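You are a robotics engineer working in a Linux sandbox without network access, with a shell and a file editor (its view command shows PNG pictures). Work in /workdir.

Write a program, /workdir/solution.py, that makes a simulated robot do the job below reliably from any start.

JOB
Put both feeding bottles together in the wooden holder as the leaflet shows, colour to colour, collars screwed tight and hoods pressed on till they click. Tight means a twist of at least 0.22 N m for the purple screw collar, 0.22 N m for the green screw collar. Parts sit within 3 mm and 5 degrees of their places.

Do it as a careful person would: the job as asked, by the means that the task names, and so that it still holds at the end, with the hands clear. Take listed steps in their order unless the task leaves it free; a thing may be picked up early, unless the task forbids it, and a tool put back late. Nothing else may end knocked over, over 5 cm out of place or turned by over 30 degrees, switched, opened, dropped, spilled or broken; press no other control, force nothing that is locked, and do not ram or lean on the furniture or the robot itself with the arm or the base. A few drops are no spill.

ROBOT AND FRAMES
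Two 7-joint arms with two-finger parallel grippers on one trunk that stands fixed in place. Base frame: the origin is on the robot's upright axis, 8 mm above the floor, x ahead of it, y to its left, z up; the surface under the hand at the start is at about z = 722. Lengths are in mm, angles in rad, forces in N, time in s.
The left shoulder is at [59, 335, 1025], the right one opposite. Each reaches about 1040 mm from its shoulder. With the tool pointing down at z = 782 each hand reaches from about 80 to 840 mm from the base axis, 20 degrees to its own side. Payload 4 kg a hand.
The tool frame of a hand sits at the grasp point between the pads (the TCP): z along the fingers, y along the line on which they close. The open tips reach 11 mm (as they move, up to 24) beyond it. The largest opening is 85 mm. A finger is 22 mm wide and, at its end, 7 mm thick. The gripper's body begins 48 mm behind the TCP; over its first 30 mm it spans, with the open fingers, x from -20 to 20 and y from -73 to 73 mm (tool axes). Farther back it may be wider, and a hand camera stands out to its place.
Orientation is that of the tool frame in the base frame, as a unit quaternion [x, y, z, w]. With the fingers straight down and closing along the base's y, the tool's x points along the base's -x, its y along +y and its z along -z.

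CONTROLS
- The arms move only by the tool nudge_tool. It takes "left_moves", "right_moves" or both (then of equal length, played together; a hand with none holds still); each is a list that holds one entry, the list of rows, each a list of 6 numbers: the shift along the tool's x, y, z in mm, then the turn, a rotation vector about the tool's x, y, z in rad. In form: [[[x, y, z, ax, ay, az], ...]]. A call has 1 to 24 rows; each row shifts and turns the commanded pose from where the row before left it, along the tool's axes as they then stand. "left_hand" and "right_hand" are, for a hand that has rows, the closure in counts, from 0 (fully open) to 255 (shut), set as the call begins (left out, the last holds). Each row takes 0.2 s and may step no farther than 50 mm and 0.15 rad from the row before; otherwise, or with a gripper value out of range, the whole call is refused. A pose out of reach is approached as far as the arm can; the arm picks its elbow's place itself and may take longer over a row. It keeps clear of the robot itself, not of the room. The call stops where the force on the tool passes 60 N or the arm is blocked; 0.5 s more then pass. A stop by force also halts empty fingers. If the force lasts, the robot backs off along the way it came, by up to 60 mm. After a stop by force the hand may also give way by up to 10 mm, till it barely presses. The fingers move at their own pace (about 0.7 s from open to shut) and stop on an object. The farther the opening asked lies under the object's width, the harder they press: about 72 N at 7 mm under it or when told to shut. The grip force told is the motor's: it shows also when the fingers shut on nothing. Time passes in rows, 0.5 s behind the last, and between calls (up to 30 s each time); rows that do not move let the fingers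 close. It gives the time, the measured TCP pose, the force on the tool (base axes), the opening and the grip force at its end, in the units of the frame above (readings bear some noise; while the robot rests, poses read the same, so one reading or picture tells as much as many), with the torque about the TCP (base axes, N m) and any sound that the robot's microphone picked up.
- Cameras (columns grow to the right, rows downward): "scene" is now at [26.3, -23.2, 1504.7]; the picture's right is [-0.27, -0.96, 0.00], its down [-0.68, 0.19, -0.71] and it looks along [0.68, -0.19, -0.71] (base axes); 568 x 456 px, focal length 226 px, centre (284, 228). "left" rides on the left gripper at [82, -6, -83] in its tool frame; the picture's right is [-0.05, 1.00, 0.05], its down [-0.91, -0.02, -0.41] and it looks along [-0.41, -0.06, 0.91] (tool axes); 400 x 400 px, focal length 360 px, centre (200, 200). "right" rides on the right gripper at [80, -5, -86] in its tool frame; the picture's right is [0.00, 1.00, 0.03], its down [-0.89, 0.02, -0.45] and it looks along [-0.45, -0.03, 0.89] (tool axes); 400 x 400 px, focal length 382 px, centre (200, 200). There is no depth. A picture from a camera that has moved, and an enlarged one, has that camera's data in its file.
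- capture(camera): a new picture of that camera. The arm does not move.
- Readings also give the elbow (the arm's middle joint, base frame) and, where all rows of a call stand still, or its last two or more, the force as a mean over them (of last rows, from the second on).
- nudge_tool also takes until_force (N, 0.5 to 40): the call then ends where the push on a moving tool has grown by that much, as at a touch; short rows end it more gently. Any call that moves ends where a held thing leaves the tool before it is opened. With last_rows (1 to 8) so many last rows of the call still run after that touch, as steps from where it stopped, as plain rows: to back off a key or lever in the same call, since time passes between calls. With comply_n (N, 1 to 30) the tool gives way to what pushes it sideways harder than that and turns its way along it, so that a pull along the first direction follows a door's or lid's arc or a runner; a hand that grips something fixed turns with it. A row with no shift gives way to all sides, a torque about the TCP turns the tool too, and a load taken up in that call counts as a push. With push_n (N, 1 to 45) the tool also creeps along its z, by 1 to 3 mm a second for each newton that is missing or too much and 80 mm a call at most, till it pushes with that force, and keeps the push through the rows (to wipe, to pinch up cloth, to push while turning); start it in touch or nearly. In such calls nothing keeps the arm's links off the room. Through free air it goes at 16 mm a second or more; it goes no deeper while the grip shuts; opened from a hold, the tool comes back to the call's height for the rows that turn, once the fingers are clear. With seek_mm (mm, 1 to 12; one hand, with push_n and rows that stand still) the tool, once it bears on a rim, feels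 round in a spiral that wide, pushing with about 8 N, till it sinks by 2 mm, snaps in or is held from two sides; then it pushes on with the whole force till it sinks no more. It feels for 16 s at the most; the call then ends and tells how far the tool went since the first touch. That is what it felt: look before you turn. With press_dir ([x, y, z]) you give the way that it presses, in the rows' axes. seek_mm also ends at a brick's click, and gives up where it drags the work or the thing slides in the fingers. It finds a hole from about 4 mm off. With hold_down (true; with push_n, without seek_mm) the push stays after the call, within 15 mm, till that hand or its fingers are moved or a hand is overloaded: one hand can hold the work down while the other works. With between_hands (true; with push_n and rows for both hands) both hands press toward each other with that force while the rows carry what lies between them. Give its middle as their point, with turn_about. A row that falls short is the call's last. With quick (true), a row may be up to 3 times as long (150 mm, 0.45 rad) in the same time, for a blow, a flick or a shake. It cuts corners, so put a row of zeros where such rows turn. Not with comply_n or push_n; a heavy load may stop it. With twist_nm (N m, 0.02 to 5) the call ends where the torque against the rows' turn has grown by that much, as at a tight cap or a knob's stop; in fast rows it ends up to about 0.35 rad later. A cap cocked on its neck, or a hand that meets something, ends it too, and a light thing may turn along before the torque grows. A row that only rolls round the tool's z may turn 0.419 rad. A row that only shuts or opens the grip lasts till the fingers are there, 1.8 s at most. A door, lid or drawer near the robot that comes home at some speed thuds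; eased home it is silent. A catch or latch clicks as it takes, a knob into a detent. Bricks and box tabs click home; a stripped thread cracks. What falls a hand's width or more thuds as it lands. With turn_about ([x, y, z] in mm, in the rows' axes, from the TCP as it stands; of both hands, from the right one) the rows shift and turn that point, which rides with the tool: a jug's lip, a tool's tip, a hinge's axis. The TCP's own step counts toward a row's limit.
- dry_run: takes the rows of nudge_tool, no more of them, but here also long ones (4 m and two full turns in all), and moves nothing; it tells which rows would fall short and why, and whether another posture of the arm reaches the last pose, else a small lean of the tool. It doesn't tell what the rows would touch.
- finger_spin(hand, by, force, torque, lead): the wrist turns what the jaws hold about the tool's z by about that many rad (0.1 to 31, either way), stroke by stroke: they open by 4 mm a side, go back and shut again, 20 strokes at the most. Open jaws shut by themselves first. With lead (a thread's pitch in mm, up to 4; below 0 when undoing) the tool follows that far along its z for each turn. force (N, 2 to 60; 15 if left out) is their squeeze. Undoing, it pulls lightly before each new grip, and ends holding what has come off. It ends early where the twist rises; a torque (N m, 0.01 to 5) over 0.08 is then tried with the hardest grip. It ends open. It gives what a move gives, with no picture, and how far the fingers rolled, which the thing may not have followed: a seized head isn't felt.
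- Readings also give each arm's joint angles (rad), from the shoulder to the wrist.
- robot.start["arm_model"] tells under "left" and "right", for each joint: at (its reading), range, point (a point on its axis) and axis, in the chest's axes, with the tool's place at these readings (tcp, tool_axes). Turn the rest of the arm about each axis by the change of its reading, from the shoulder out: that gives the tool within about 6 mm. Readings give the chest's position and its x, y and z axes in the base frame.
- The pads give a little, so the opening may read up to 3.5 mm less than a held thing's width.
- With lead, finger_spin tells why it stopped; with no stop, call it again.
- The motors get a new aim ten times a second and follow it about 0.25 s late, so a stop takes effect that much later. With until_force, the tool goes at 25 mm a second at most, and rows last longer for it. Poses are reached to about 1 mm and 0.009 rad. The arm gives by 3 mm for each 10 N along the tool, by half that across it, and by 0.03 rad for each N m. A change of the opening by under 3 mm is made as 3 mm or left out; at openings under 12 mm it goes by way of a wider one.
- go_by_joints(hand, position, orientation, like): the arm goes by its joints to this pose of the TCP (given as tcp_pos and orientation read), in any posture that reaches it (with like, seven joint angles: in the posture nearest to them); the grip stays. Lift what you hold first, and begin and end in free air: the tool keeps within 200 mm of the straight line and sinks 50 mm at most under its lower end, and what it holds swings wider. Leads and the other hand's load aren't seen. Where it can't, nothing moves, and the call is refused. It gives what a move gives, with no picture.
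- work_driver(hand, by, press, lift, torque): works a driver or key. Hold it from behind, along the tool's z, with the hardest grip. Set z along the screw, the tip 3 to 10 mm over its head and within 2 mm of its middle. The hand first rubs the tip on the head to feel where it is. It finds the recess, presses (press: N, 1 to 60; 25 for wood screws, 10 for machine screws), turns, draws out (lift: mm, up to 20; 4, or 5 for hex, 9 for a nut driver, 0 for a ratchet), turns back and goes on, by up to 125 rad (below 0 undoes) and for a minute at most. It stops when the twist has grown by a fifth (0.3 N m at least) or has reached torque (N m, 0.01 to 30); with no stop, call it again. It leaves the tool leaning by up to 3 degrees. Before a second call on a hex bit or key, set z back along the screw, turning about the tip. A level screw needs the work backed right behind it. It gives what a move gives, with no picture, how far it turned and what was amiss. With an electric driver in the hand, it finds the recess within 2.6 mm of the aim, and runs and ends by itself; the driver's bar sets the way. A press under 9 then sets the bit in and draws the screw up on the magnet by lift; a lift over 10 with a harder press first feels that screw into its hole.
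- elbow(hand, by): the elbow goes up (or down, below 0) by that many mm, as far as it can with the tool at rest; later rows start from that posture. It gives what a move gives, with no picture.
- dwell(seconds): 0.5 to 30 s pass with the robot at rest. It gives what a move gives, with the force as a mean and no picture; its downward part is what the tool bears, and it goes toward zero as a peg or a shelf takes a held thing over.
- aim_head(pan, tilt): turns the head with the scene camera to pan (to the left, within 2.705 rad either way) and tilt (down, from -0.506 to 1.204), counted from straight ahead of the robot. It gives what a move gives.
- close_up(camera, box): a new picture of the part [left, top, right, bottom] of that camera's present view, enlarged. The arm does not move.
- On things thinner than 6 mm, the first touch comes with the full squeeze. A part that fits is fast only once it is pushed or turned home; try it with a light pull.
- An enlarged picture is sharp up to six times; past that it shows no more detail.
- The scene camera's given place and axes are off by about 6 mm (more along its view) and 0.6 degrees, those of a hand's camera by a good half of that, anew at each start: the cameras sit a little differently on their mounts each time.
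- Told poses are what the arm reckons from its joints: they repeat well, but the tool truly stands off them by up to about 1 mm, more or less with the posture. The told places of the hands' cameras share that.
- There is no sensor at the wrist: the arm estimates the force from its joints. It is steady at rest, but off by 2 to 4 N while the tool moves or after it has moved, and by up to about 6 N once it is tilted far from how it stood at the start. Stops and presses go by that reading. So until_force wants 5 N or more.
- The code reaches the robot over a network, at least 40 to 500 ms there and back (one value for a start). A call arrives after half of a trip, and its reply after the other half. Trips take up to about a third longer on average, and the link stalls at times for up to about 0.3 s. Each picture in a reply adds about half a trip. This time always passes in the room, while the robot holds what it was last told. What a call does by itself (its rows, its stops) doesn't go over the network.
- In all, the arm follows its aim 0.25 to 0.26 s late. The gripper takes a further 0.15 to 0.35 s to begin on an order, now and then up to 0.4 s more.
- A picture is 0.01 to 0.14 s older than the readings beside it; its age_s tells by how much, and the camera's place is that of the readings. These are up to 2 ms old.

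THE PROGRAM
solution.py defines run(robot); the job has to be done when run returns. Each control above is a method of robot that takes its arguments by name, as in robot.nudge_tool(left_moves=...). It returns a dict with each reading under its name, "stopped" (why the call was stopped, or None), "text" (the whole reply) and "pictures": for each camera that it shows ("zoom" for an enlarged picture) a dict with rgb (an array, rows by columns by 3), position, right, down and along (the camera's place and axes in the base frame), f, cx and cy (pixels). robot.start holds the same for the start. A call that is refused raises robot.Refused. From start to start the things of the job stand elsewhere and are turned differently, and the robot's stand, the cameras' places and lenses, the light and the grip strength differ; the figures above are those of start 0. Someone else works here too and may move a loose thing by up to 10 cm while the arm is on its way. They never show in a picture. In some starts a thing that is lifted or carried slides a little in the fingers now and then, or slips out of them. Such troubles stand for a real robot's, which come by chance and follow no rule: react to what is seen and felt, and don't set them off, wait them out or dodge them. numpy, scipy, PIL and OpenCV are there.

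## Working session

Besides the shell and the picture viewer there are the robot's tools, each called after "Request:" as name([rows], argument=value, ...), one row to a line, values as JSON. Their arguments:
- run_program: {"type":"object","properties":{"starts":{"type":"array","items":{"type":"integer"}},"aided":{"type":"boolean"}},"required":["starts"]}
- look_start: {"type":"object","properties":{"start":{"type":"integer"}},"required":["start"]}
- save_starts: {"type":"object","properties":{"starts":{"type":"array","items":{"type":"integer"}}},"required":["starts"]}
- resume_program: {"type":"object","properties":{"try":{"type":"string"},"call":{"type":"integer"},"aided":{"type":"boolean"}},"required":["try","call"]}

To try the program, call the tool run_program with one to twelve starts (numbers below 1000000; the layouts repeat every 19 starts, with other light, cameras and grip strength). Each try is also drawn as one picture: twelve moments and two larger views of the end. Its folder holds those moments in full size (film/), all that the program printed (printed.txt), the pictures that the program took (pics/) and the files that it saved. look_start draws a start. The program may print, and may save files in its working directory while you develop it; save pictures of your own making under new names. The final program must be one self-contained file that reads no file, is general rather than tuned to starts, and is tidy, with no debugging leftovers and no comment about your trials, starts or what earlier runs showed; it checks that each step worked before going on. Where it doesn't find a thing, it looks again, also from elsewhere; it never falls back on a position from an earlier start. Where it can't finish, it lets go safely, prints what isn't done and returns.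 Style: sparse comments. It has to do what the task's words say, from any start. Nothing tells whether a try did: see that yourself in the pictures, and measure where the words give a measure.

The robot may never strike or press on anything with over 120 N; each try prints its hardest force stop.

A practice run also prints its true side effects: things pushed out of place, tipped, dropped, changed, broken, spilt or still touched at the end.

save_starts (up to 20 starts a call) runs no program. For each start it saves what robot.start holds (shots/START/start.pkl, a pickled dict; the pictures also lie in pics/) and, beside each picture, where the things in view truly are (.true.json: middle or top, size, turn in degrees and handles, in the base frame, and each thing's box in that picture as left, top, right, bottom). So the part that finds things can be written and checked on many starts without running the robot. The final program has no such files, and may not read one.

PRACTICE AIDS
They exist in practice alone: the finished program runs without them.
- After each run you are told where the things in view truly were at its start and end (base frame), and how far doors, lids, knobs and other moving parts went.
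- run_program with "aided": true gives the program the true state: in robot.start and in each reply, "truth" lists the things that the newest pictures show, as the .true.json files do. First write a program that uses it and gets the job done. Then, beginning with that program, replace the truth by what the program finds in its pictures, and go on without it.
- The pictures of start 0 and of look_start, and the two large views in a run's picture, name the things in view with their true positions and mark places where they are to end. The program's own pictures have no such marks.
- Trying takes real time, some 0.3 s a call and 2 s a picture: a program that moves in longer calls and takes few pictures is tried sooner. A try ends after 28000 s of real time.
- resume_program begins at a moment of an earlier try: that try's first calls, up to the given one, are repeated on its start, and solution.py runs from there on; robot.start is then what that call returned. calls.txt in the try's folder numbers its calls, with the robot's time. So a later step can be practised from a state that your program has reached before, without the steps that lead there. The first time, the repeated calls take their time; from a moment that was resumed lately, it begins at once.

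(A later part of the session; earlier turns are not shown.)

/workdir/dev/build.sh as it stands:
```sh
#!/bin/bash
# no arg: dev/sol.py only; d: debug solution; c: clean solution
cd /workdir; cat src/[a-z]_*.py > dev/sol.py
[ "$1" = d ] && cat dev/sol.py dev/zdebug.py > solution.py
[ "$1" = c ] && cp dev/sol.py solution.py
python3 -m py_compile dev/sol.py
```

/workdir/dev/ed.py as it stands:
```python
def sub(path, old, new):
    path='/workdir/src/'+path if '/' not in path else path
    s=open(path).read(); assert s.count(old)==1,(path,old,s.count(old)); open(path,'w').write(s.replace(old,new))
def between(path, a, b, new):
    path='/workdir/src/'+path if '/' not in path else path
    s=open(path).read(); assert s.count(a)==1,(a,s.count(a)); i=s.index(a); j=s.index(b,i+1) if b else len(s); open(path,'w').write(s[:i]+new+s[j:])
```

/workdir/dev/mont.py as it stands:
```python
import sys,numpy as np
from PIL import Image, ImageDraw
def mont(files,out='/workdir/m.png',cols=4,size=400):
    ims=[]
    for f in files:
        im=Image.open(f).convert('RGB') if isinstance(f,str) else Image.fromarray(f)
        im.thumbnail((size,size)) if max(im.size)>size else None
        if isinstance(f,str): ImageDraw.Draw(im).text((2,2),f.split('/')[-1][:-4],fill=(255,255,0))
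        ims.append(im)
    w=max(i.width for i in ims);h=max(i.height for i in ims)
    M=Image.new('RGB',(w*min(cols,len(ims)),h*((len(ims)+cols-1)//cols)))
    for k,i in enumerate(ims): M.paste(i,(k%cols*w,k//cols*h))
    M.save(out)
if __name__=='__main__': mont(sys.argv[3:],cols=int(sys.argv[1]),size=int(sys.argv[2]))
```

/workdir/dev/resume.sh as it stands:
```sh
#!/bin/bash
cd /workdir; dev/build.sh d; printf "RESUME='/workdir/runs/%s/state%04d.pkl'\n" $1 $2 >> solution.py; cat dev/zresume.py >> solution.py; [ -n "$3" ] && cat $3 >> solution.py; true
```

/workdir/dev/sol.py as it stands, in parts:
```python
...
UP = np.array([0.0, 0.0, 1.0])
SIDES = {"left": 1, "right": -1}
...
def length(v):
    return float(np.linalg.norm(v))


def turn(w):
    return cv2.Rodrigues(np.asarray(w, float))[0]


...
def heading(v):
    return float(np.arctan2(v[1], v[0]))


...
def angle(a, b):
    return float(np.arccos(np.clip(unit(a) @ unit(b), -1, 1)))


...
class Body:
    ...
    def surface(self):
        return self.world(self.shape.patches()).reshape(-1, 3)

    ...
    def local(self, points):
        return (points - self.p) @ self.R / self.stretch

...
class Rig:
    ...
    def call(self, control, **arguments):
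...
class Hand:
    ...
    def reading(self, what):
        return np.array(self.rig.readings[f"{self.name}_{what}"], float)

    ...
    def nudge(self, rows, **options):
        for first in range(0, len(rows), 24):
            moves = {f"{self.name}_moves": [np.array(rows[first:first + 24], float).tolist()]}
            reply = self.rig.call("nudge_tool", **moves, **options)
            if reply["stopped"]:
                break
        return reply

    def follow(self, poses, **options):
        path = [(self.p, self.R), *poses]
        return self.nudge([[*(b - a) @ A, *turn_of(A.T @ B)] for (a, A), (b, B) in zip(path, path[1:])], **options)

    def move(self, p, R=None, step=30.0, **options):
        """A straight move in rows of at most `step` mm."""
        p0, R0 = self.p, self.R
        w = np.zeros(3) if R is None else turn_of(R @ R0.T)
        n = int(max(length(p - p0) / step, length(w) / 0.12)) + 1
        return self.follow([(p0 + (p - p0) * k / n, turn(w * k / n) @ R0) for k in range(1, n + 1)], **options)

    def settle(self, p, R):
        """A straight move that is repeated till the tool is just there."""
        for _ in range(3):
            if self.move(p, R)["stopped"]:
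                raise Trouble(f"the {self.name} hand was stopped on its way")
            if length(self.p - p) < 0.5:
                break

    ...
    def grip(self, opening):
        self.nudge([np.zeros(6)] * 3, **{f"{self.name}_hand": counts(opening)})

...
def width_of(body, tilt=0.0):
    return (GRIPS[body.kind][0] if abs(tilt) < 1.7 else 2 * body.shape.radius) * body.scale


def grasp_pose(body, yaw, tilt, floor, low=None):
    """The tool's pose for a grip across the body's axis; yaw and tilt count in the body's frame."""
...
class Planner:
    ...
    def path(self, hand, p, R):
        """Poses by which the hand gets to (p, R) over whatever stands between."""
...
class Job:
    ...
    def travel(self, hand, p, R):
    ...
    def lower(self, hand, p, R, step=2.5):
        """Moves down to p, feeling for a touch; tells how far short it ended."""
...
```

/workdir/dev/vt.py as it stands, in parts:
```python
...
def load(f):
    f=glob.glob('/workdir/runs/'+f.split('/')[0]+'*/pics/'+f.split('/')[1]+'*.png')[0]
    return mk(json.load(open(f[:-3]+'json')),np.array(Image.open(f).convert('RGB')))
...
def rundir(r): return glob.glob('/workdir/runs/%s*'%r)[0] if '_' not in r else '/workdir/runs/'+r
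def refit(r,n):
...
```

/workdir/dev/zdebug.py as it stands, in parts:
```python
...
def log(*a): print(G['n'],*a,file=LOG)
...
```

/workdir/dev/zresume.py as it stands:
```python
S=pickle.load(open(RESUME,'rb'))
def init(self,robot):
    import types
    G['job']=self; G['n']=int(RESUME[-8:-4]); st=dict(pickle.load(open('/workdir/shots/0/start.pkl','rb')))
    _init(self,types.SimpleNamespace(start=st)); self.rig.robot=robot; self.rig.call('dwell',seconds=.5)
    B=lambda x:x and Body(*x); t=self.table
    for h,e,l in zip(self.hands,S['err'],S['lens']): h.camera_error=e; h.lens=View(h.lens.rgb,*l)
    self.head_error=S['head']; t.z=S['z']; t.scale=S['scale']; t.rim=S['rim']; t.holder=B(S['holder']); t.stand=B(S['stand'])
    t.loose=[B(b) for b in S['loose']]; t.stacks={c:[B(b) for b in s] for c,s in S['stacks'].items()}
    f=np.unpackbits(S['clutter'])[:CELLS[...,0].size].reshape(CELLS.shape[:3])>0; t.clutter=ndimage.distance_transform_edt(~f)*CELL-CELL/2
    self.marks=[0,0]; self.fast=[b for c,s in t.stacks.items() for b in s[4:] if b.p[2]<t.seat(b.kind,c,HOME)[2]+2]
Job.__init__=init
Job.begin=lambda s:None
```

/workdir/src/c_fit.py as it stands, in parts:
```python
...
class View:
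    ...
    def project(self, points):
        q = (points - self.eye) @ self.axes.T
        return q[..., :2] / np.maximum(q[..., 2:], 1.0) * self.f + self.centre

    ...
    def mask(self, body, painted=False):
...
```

View /workdir/m.png

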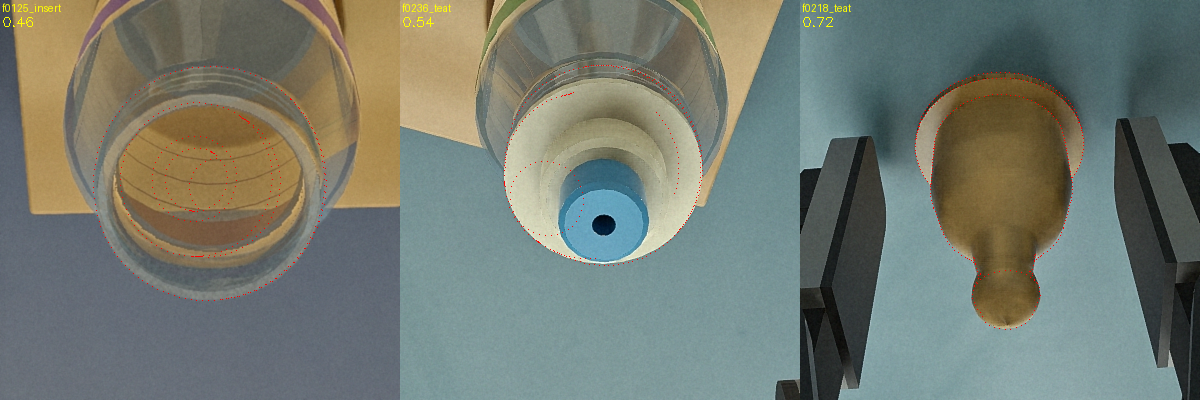

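```bash
cd /workdir && grep -E "^(20[5-9]|21[01]) .*grip" runs/026_start4/log.txt;  W=140 dev/lg 026_start4 350 533 "screw|turn_home|press|>.*nudge|fit collar|lower" | sed 's/ERR ((/E/; s/nudge_tool //; s/[(),]//g' | tail -26; echo;  W=150 dev/tr 026_start3 3 8 | sed 's/[(),]//g'
```

```text
208    grip -> left asked 29.4 got 30.0 F 0
211    grip -> left asked 46.9 got 46.0 F 0
362 fit collar 0.68 p [717.07 -30.91 935.98] moved [-0.18 -0.12 0.17] lean 0.008 E[-0.86 -0.88 0.22] 2
368 lower -> short 4.7 off [0.79 -0.25] F [-1.6 -2.2 5.1]
374 fit collar 0.68 p [718.19 -30.55 936.18] moved [0.65 -0.08 0.58] lean 0.042 E[-0.49 -1.33 0.42] 4
380 lower -> short 4.2 off [0.21 -0.26] F [-2. -2.6 5.4]
386 fit collar 0.69 p [717.15 -30.83 935.47] moved [-0.54 0.42 -2.78] lean 0.000 E[-0.85 -0.83 0.72] 2
393 lower -> short 1.8 off [-0.07 0.17] F [-1.4 -1.4 2.2]
396 fit collar 0.73 p [736.86 -10.59 861.74] moved [-1.44 -1.09 6.23] lean 0.003 E[-1.14 -1.57 -0.01] 0
396 t=677 screw purple
396 screwing -> right 1.31 0.45 1.83 None
399 fit collar 0.75 p [737.02 -10.41 861.48] moved [0.16 0.16 -0.26] lean 0.000 E[-0.98 -1.41 -0.27] 0
401 lower -> short -0.4 off [0.24 0.84] F [-0.3 -2.2 -0.1]
404 t=689 turn_home right collar/purple[737. -10.4 861.7]^0.00 855.52 1.31 0.45 1.83
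414 press -> [1.2 0.8 31.5] False [736.3 -15.4 888.5] [-7.9 -4.5 31.3]
427 press -> [1.2 2.8 31.5] False [735.7 -15.1 887.9] [-7.9 -2.2 30.8]
440 press -> [0.32 2.  31.5 ] False [736.  -16.3 886.1] [-11.1 -3.3 31.5]
453 press -> [0.24 2.64 31.5 ] False [735.2 -16.2 886.1] [-9.9 -3.8 33.7]
466 press -> [0.72 1.76 31.5 ] False [735.5 -15.4 885.2] [-9.8 -2.1 31.8]
479 press -> [0.56 2.08 31.5 ] False [735.5 -16.1 884.6] [-10.  -1.7 31.4]
492 press -> [0.72 2.  31.5 ] False [735.3 -15.9 884.1] [-9.9 -4.3 31.9]
505 press -> [2.16 2.08 31.5 ] False [736.3 -16.7 883.4] [-6.  -2.9 30.1]
518 press -> [2.4  1.68 31.5 ] False [736.1 -16.1 882.2] [-4.4 -2.7 31.7]
531 press -> [2.48 -0.16 31.5 ] False [735.9 -16.3 882.4] [-8.7 -6.  31. ]
532 > right stopped in row 3 right hand: the torque grew by the amount asked; th [736.1 -16.0 883.0] [-1.9 -0.9 0.8]
533 turn_home -> True

120 lower -> short 3.4 off [-0.2 0.09] F [0.3 0.4 4.9]
123 fit insert 0.75 p [538.45 -155.43 864.88] moved [-0.1 0.21 3.09] lean 0.002 E[0.43 -0.44 -0.48] 0
123 seated -> False
123 TROUBLE in put_on the insert is not in its seat
--
212 lower -> short 0.3 off [0.43 -0.12] F [1.7 -0.4 0.6]
213 fit teat 0.70 p [646.11 -507.49 727.57] moved [-0.42 0.08 -1.37] lean 0.003 E[-0.82 0.5  -1.96] 0
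217 > right r3 held thing left the tool; the comma [645.2 -507.1 756.2] [2.1 -0.8 -0.9]
218 TROUBLE in pick the fingers missed the teat
--
231 carry -> 0.63 right 0 0.87 0.26 0.63
231 t=435 pick right teat/[541. -264. 872.2]^0.37 0.87 0
234 fit teat 0.27 p [540.41 -264.59 872.04] moved [-0.63 -0.61 -0.13] lean 0.370 E[-147.  22.27 140.84] 0
234 TROUBLE in pick the teat is not where it was seen
--
246 carry -> 0.68 right 0 0.86 0.26 0.67
246 t=460 pick right teat/[540.9 -263.9 871.4]^0.35 0.86 0
249 fit teat 0.30 p [540.29 -264.26 871.45] moved [-0.61 -0.36 -0. ] lean 0.353 E[-147.3  22.23 140.4 ] 0
249 TROUBLE in pick the teat is not where it was seen
--
540 turn_home -> True
543 fit collar 0.63 p [532.33 -157.84 856.87] moved [-5.33 -1.55 -0.99] lean 0.010 E[0.24 -0.87 -1.02] 0
543 seated -> False
543 TROUBLE in screw the collar has not come tight yet
--
661 turn_home -> True
665 fit collar 0.65 p [529.21 -264.3 857.37] moved [-3.25 0.87 -0.49] lean 0.010 E[1.14 -0.22 -0.53] 0
665 seated -> False
665 TROUBLE in screw the collar has not come tight yet
--
767 carry -> 0.03 right 0 0.52 0.26 0.02
767 t=1373 pick right hood/green[632.9 42. 729.9]^0.00 0.52 0
771 fit hood 0.12 p [643.47 40.12 729.86] moved [10.57 -1.88 -0.04] lean 0.000 E[-45.52 22.11 0.57] 0
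771 TROUBLE in pick the hood is not where it was seen
--
808 > right touch 4 [532.4 -257.6 909.6] [1.2 -0.4 0.2]
808 lower -> short 19.2 off [0.38 0.61] F [1.2 -0.4 0.2]
811 fit teat 0.26 p [541.65 -247.33 872.31] moved [6.56 9.86 -0.11] lean 0.000 E[19.65 -90.33 -1.22] 0
811 TROUBLE in put_on the teat is not where it was
```

```bash
cd /workdir && W=150 dev/lg 026_start3 108 123 | sed 's/ERR ((/E/; s/nudge_tool //; s/[(),]//g'; W=140 dev/lg 026_start3 300 765 "screw|turn_home|press|torque|snap|seated|lower.*short [3-9]|lower.*short [12][0-9]" | sed 's/ERR ((/E/; s/nudge_tool //; s/[(),]//g' | head -48; python3 dev/mont.py 3 400 runs/026_start4/f0213_*.png runs/026_start4/f0341_*.png runs/026_start3/f0123_*.png
```

```text
108 fit insert 0.83 p [383.88 -299.58 729.1 ] moved [0.03 0.1 -0.49] lean 0.001 E[-0.12 -0.58 -0.27] 0
110 grip -> left asked 17.3 got 23.9 F 48
111 t=236 put_on left purple
114 fit bottle 0.46 p [538.55 -155.64 739.61] moved [-0.37 -0.07 -0.93] lean 0.003 E[-0.28 0.38 -1.51] 0
115 fit insert 0.78 p [495.78 -112.47 892.36] moved [-0.47 0.43 -0.43] lean 0.002 E[-0.23 -0.49 -0. ] 0
120 lower -> short 3.4 off [-0.2 0.09] F [0.3 0.4 4.9]
123 fit insert 0.75 p [538.45 -155.43 864.88] moved [-0.1 0.21 3.09] lean 0.002 E[0.43 -0.44 -0.48] 0
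123 seated -> False
123 TROUBLE in put_on the insert is not in its seat
123 t=251 recover True
318 lower -> short 3.0 off [0.43 0.73] F [-0.4 -2.7 5.6]
321 seated -> True
343 seated -> True
343 t=620 screw green
343 screwing -> right 2.62 0 4.71 None
353 t=635 turn_home right collar/green[539.8 -263.7 864.7]^0.00 857.86 2.62 0 4.71
363 press -> [4.48 1.2  28.43] False [540.6 -262.9 886.1] [-2.7 -2.1 42.3]
379 press -> [4.4  -0.72 31.75] False [541.3 -264.5 878.7] [1.  -6.3 40.6]
394 press -> [3.84 -1.2  28.71] False [540.1 -264.6 878.4] [-1.4 -5.5 37.8]
410 press -> [4.4  -0.4  30.77] False [540.3 -263.9 874.5] [-1.7 -4.9 39.4]
425 press -> [3.36 -1.2  28.53] False [540.7 -264.2 877.2] [-5.5 -4.9 39.3]
426 > right stopped in row 12 right hand: the torque grew by the amount asked; t [540.0 -265.2 872.5] [-2.0 -2.0 3.1]
427 turn_home -> True
430 seated -> True
455 seated -> True
455 t=824 screw purple
455 screwing -> right 2.62 0 4.71 None
466 t=846 turn_home right collar/purple[536.9 -156.4 865.9]^0.00 857.86 2.62 0 4.71
477 press -> [4.96 2.4  29.29] False [537.6 -155.6 886.3] [-1.1 -0.7 41.5]
493 press -> [5.12 -2.16 29.68] False [537.3 -156.9 880.5] [-1.1 -8.  35.7]
508 press -> [3.76 -1.52 29.31] False [537.5 -157.7 879.1] [-1.4 -8.  38.8]
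523 press -> [3.6  -2.  28.22] False [537.5 -157.1 879.4] [-4.5 -7.9 39.9]
538 press -> [2.56 -2.56 29.49] False [537.  -157.2 875.7] [-6.  -9.  40.1]
539 > right stopped in row 6 right hand: the torque grew by the amount asked; th [537.1 -157.9 874.7] [-1.4 -1.4 2.0]
540 turn_home -> True
543 seated -> False
543 TROUBLE in screw the collar has not come tight yet
555 seated -> True
555 t=1013 screw purple
555 screwing -> right 2.62 0 4.71 None
566 t=1032 turn_home right collar/purple[531.4 -156.9 857.9]^0.00 857.86 2.62 0 4.71
577 press -> [3.84 1.76 29.7 ] False [532.2 -156.4 874.8] [-3.1 -3.5 38.7]
590 press -> [2.72 -1.52 28.53] False [531.3 -157.  878.2] [-7.5 -9.5 41.7]
604 press -> [2.72 -2.4  29.88] False [532.6 -157.2 877.3] [-5.2 -10.4 42.4]
605 > right stopped in row 3 right hand: the torque grew by the amount asked; th [532.0 -157.6 876.6] [-1.4 -1.1 2.3]
606 turn_home -> True
609 seated -> True
609 t=1101 screw green
609 screwing -> right 2.62 0 4.71 None
620 t=1122 turn_home right collar/green[532.1 -263.7 857.9]^0.00 857.86 2.62 0 4.71
631 press -> [5.2  0.24 28.56] False [532.3 -263.2 878.8] [-3.1 -2.6 41.6]
645 press -> [2.4  -1.44 30.51] False [532.3 -264.  874.5] [-6.5 -7.2 43.3]
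659 press -> [4.  -3.2  29.08] False [532.5 -264.7 877.3] [-4.2 -8.4 43.2]
660 > right stopped in row 3 right hand: the torque grew by the amount asked; th [532.5 -264.8 877.2] [0.1 -1.7 3.6]
661 turn_home -> True
665 seated -> False
665 TROUBLE in screw the collar has not come tight yet
678 seated -> True
```

View /workdir/m.png

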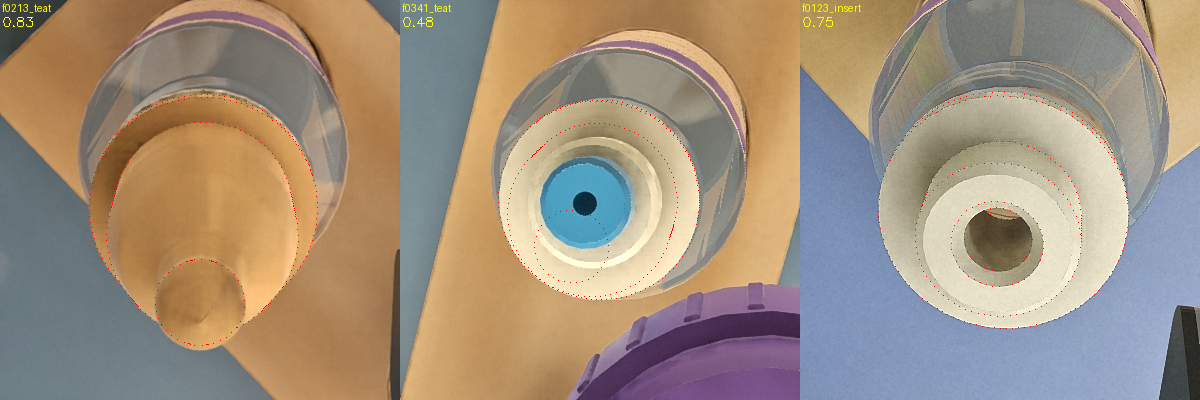

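```bash
cd /workdir && cat > dev/x3.py <<'EOF'
def run(robot):
    job=Job(robot); t=job.table; hand=job.hands[1]; rig=job.rig
    collar=t.stacks['purple'][-1]
    def T(tag):
        tr=rig.call('capture',camera='right')['truth']; out=''
        for n in('holder','collar'):
            c=[o for o in tr if n in o['name'].split()[-1]]
            if c:
                o=min(c,key=lambda o:length(np.array(o['centre'][:2])-collar.p[:2])); out+=' %s %d %d %d y%d t%d'%(n[0],*o['centre'],o['yaw'],o['tilt'])
        log('X',tag,hand.p.round(1),hand.reading('contact_force').round(),'tilt %.3f'%angle(hand.R[:,2],-UP),out)
    hand.grip(width_of(collar)+12)
    out=heading(collar.p-hand.shoulder)
    for tilt in (0.45,0):
        p,R=grasp_pose(collar,out+.8,tilt,t.z)
        job.travel(hand,p+UP*65,R); hand.settle(p+UP*40,R); job.lower(hand,p,R,5); hand.settle(p,R)
        hand.grip(0); T('grip')
        for k in range(5): hand.move(hand.p-UP*4.5); T('down')
        for k in range(5): hand.move(hand.p+UP*4.5); T('up')
        hand.settle(p,R); T('settled')
        d=(-UP@hand.R).tolist()
        hand.nudge([np.zeros(6)]*8,push_n=45,press_dir=d); T('push_n')
        p0,R0=hand.p,hand.R
        r=hand.follow([(collar.p+turn(-UP*a)@(p0-collar.p),turn(-UP*a)@R0) for a in np.arange(1,12)*.14],push_n=45,press_dir=d); T('turned')
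        for k in range(4):
            f=hand.reading('contact_force')
            if f[2]<4: break
            hand.move(hand.p+UP*f[2]*.25); T('relief')
        hand.grip(width_of(collar)+12); T('open')
        hand.move(hand.p+UP*65)
EOF
dev/resume.sh 022_start0 316 dev/x3.py
```

```text
(no output)
```

Request:
resume_program(try="022_start0", call=316, aided=true)

```text
start 0: the program ran to its end; ended at 536 s after 101 calls; force stops 0; side effects: none; picture: runs/027_start0/film.png
truly, at the start (base frame, mm): bottle holder middle [661.0, -291.0, 740.0], turned -108.0 degrees; purple feeding bottle middle [708.0, -120.0, 781.0], turned -160.0 degrees; vent insert middle [692.0, -547.0, 732.0], turned -44.0 degrees; vent tube middle [711.0, 200.0, 776.0], turned -41.0 degrees; latex teat middle [582.0, -2.0, 745.0], turned -78.0 degrees; green feeding bottle middle [604.0, 222.0, 781.0], turned -10.0 degrees; vent insert middle [531.0, -200.0, 732.0], turned 100.0 degrees; vent tube middle [703.0, 153.0, 776.0], turned 67.0 degrees; latex teat middle [690.0, -6.0, 745.0], turned -16.0 degrees; purple screw collar middle [535.0, 230.0, 732.0], turned -81.0 degrees; purple bottle hood middle [526.0, -506.0, 748.0], turned 28.0 degrees; green screw collar middle [581.0, 115.0, 732.0], turned 89.0 degrees; green bottle hood middle [493.0, 96.0, 748.0], turned -167.0 degrees; tube stand middle [707.0, 177.0, 740.0], turned -99.0 degrees
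truly, at the end (base frame, mm): bottle holder middle [661.0, -291.0, 740.0], turned -108.0 degrees; purple feeding bottle middle [676.0, -246.0, 791.0], turned -177.0 degrees; vent insert middle [646.0, -337.0, 851.0], turned -27.0 degrees; vent tube middle [676.0, -246.0, 823.0], turned -85.0 degrees; latex teat middle [620.0, 60.0, 745.0], turned -91.0 degrees; green feeding bottle middle [646.0, -337.0, 791.0], turned -54.0 degrees; vent insert middle [676.0, -246.0, 851.0], turned 101.0 degrees; vent tube middle [646.0, -337.0, 823.0], turned 7.0 degrees; latex teat middle [646.0, -337.0, 873.0], turned -45.0 degrees; purple screw collar middle [676.0, -246.0, 853.0], turned 73.0 degrees; purple bottle hood middle [526.0, -506.0, 748.0], turned 28.0 degrees; green screw collar middle [581.0, 115.0, 732.0], turned 89.0 degrees; green bottle hood middle [493.0, 96.0, 748.0], turned -167.0 degrees; leaflet middle [957.0, -227.0, 855.0], turned -77.0 degrees
```

```bash
cd /workdir; dev/lg 027 0 9999 " X |> nudge"
```

```text
330 X grip [672.5 -249.3 872.6] [-1. 0. 0.] tilt 0.443 h 661 -291 740 y-108 t0 c 676 -245 855 y-111 t0
332 X down [672.8 -249.2 872.4] [-2. 0. 6.] tilt 0.443 h 661 -291 740 y-108 t0 c 676 -245 855 y-111 t0
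334 X down [673.5 -249. 872.3] [-4. -0. 13.] tilt 0.444 h 661 -291 740 y-108 t0 c 677 -245 855 y-111 t0
336 X down [673.6 -249.2 872.2] [-5. -0. 18.] tilt 0.445 h 661 -291 740 y-108 t0 c 677 -245 855 y-111 t0
338 X down [673.8 -249.3 872.1] [-6. -1. 24.] tilt 0.445 h 661 -291 740 y-108 t0 c 677 -245 855 y-111 t0
340 X down [674.2 -249.6 872.1] [-9. -1. 31.] tilt 0.447 h 661 -291 740 y-108 t0 c 678 -245 855 y-111 t0
342 X up [674.3 -249.6 872.2] [-8. -1. 25.] tilt 0.447 h 661 -291 740 y-108 t0 c 678 -245 855 y-111 t0
344 X up [674.2 -249.5 872.2] [-5. -0. 18.] tilt 0.447 h 661 -291 740 y-108 t0 c 678 -245 855 y-111 t0
346 X up [674. -249.5 872.3] [-4. -0. 12.] tilt 0.447 h 661 -291 740 y-108 t0 c 677 -245 855 y-111 t0
348 X up [673.8 -249.5 872.4] [-1. 0. 6.] tilt 0.446 h 661 -291 740 y-108 t0 c 677 -245 855 y-111 t0
350 X up [672.8 -249.2 872.8] [-1. 1. 0.] tilt 0.445 h 661 -291 740 y-108 t0 c 676 -245 855 y-111 t0
354 X settled [672.7 -249.2 872.7] [-0. 1. 1.] tilt 0.447 h 661 -291 740 y-108 t0 c 676 -245 855 y-111 t0
356 X push_n [674.4 -248.7 871.9] [-11. -2. 45.] tilt 0.462 h 661 -291 740 y-108 t0 c 678 -244 854 y-111 t1
358 X turned [673.5 -241.2 870.8] [-7. 1. 46.] tilt 0.481 h 661 -291 740 y-108 t0 c 678 -246 854 y161 t1
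360 X relief [673.1 -241.5 871. ] [-1. 1. 28.] tilt 0.482 h 661 -291 740 y-108 t0 c 678 -246 854 y161 t1
362 X relief [672.6 -241.3 871.1] [2. 1. 18.] tilt 0.482 h 661 -291 740 y-108 t0 c 678 -246 854 y161 t1
364 X relief [672.6 -241.2 871.3] [3. 0. 11.] tilt 0.480 h 661 -291 740 y-108 t0 c 678 -246 854 y161 t1
366 X relief [671.9 -241.7 871.3] [2. 1. 8.] tilt 0.476 h 661 -291 740 y-108 t0 c 677 -246 854 y161 t1
368 X open [671.5 -241.3 871.4] [-0. 0. 0.] tilt 0.478 h 661 -291 740 y-108 t0 c 675 -245 854 y161 t0
380 X grip [677. -244. 870.5] [0. 1. -2.] tilt 0.000 h 661 -291 740 y-108 t0 c 676 -246 854 y161 t0
382 X down [677.2 -243.9 870.3] [-1. 1. 4.] tilt 0.000 h 661 -291 740 y-108 t0 c 676 -245 854 y161 t0
384 X down [677.3 -243.7 870.1] [-1. 1. 9.] tilt 0.002 h 661 -291 740 y-108 t0 c 676 -245 854 y161 t0
386 X down [677.9 -243.6 869.7] [-3. 1. 16.] tilt 0.002 h 661 -291 740 y-108 t0 c 677 -245 854 y161 t0
388 X down [678.5 -243.6 869.8] [-4. 1. 21.] tilt 0.000 h 661 -291 740 y-108 t0 c 678 -245 854 y161 t0
390 X down [678.7 -243.5 869.7] [-5. 1. 28.] tilt 0.004 h 661 -291 740 y-108 t0 c 678 -245 854 y161 t0
392 X up [678.7 -243.5 869.8] [-4. 1. 22.] tilt 0.004 h 661 -291 740 y-108 t0 c 678 -245 854 y161 t0
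394 X up [678.6 -243.3 869.8] [-2. 1. 16.] tilt 0.007 h 661 -291 740 y-108 t0 c 678 -245 854 y161 t0
396 X up [678.3 -243.4 869.9] [-0. 1. 10.] tilt 0.008 h 661 -291 740 y-108 t0 c 677 -245 854 y161 t0
398 X up [677.9 -243.7 870.2] [1. 2. 3.] tilt 0.008 h 661 -291 740 y-108 t0 c 677 -245 854 y161 t0
400 X up [677.2 -243.8 870.4] [1. 1. -1.] tilt 0.002 h 661 -291 740 y-108 t0 c 676 -245 854 y161 t0
402 X settled [676.2 -244.3 870.2] [2. 2. -1.] tilt 0.008 h 661 -291 740 y-108 t0 c 675 -246 854 y161 t0
404 X push_n [679.1 -243. 869.8] [-8. -0. 44.] tilt 0.014 h 661 -291 740 y-108 t0 c 678 -244 854 y161 t1
406 X turned [679. -245.7 868.7] [-5. 2. 45.] tilt 0.023 h 661 -291 740 y-108 t0 c 678 -246 853 y73 t1
408 X relief [678.1 -246.6 868.8] [-2. 3. 32.] tilt 0.023 h 661 -291 740 y-108 t0 c 677 -247 853 y73 t1
410 X relief [677.6 -246.8 868.9] [1. 2. 21.] tilt 0.023 h 661 -291 740 y-108 t0 c 677 -247 853 y73 t1
412 X relief [677.4 -247.2 868.9] [2. 2. 14.] tilt 0.023 h 661 -291 740 y-108 t0 c 676 -247 853 y73 t1
414 X relief [677.3 -247.4 869.1] [3. 3. 8.] tilt 0.021 h 661 -291 740 y-108 t0 c 676 -248 853 y73 t1
416 X open [677.3 -247.4 869.4] [0. -0. -0.] tilt 0.020 h 661 -291 740 y-108 t0 c 676 -246 853 y73 t0
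```

```bash
cd /workdir
cd dev && cat > t12.py <<'EOF'
from vt import *
import re,os
def tint_of(rgb):
    r,g,b=np.log(rgb.astype(np.float32)+8).transpose(2,0,1); return np.stack([r-g,b-g,(r+g+b)/3],-1)
def collect(r):
    f=rundir(r)+'/fits.pkl'
    if os.path.exists(f): return pickle.load(open(f,'rb'))
    out=[]; hand=None
    for l in open(rundir(r)+'/log.txt'):
        m=re.search(r'(calibrate|pick|put_on|screwing ->|turn_home) \(*(left|right)',l)
        if m: hand=m[2]; ph=m[1]
        if 'review' in l or ' snap ' in l: hand=None
        if ' fit ' in l and hand and 'array' in l:
            e=np.array([float(x) for x in re.search(r'array\(\[(.*?)\]',l)[1].split(',')]); n=int(l.split()[0])
            try: out.append((n,hand,ph,e,*refit(r,n)))
            except TypeError: pass
    pickle.dump(out,open(f,'wb')); return out
if __name__=='__main__':
  for r in ('021_start0','025_start1','026_start2','026_start3','026_start4','026_start5'):
    F=collect(r); ref={h:np.median([np.median(tint_of(f[4].rgb).reshape(-1,3),0) for f in F if f[1]==h and f[2]=='calibrate'],0) for h in SIDES}
    R={}
    for n,h,ph,e,v,g,b,sc in F:
        if ph=='calibrate' or b.score<.3 or length(e)>4: continue
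        m=v.mask(b,True)
        if b.kind in('tube','holder'):
            if b.kind=='holder': continue
            m=np.zeros_like(m,np.uint8); cv2.fillConvexPoly(m,cv2.convexHull(v.project(b.surface[b.local(b.surface)[:,2]>95]).astype(np.int32)),1); m=m>0
        if m.any(): R.setdefault(b.kind+(b.colour or ' ')[0],[]).append(np.median(tint_of(v.rgb)[m],0)-ref[h])
    print(r,' '.join('%s %.2f..%.2f/%.2f..%.2f'%(k,*np.percentile(np.array(x)[:,0],[0,100]),*np.percentile(np.array(x)[:,1],[0,100])) for k,x in sorted(R.items())))
EOF
python3 t12.py
```

```text
021_start0 
025_start1 
026_start2 
026_start3 
026_start4 
026_start5 
```

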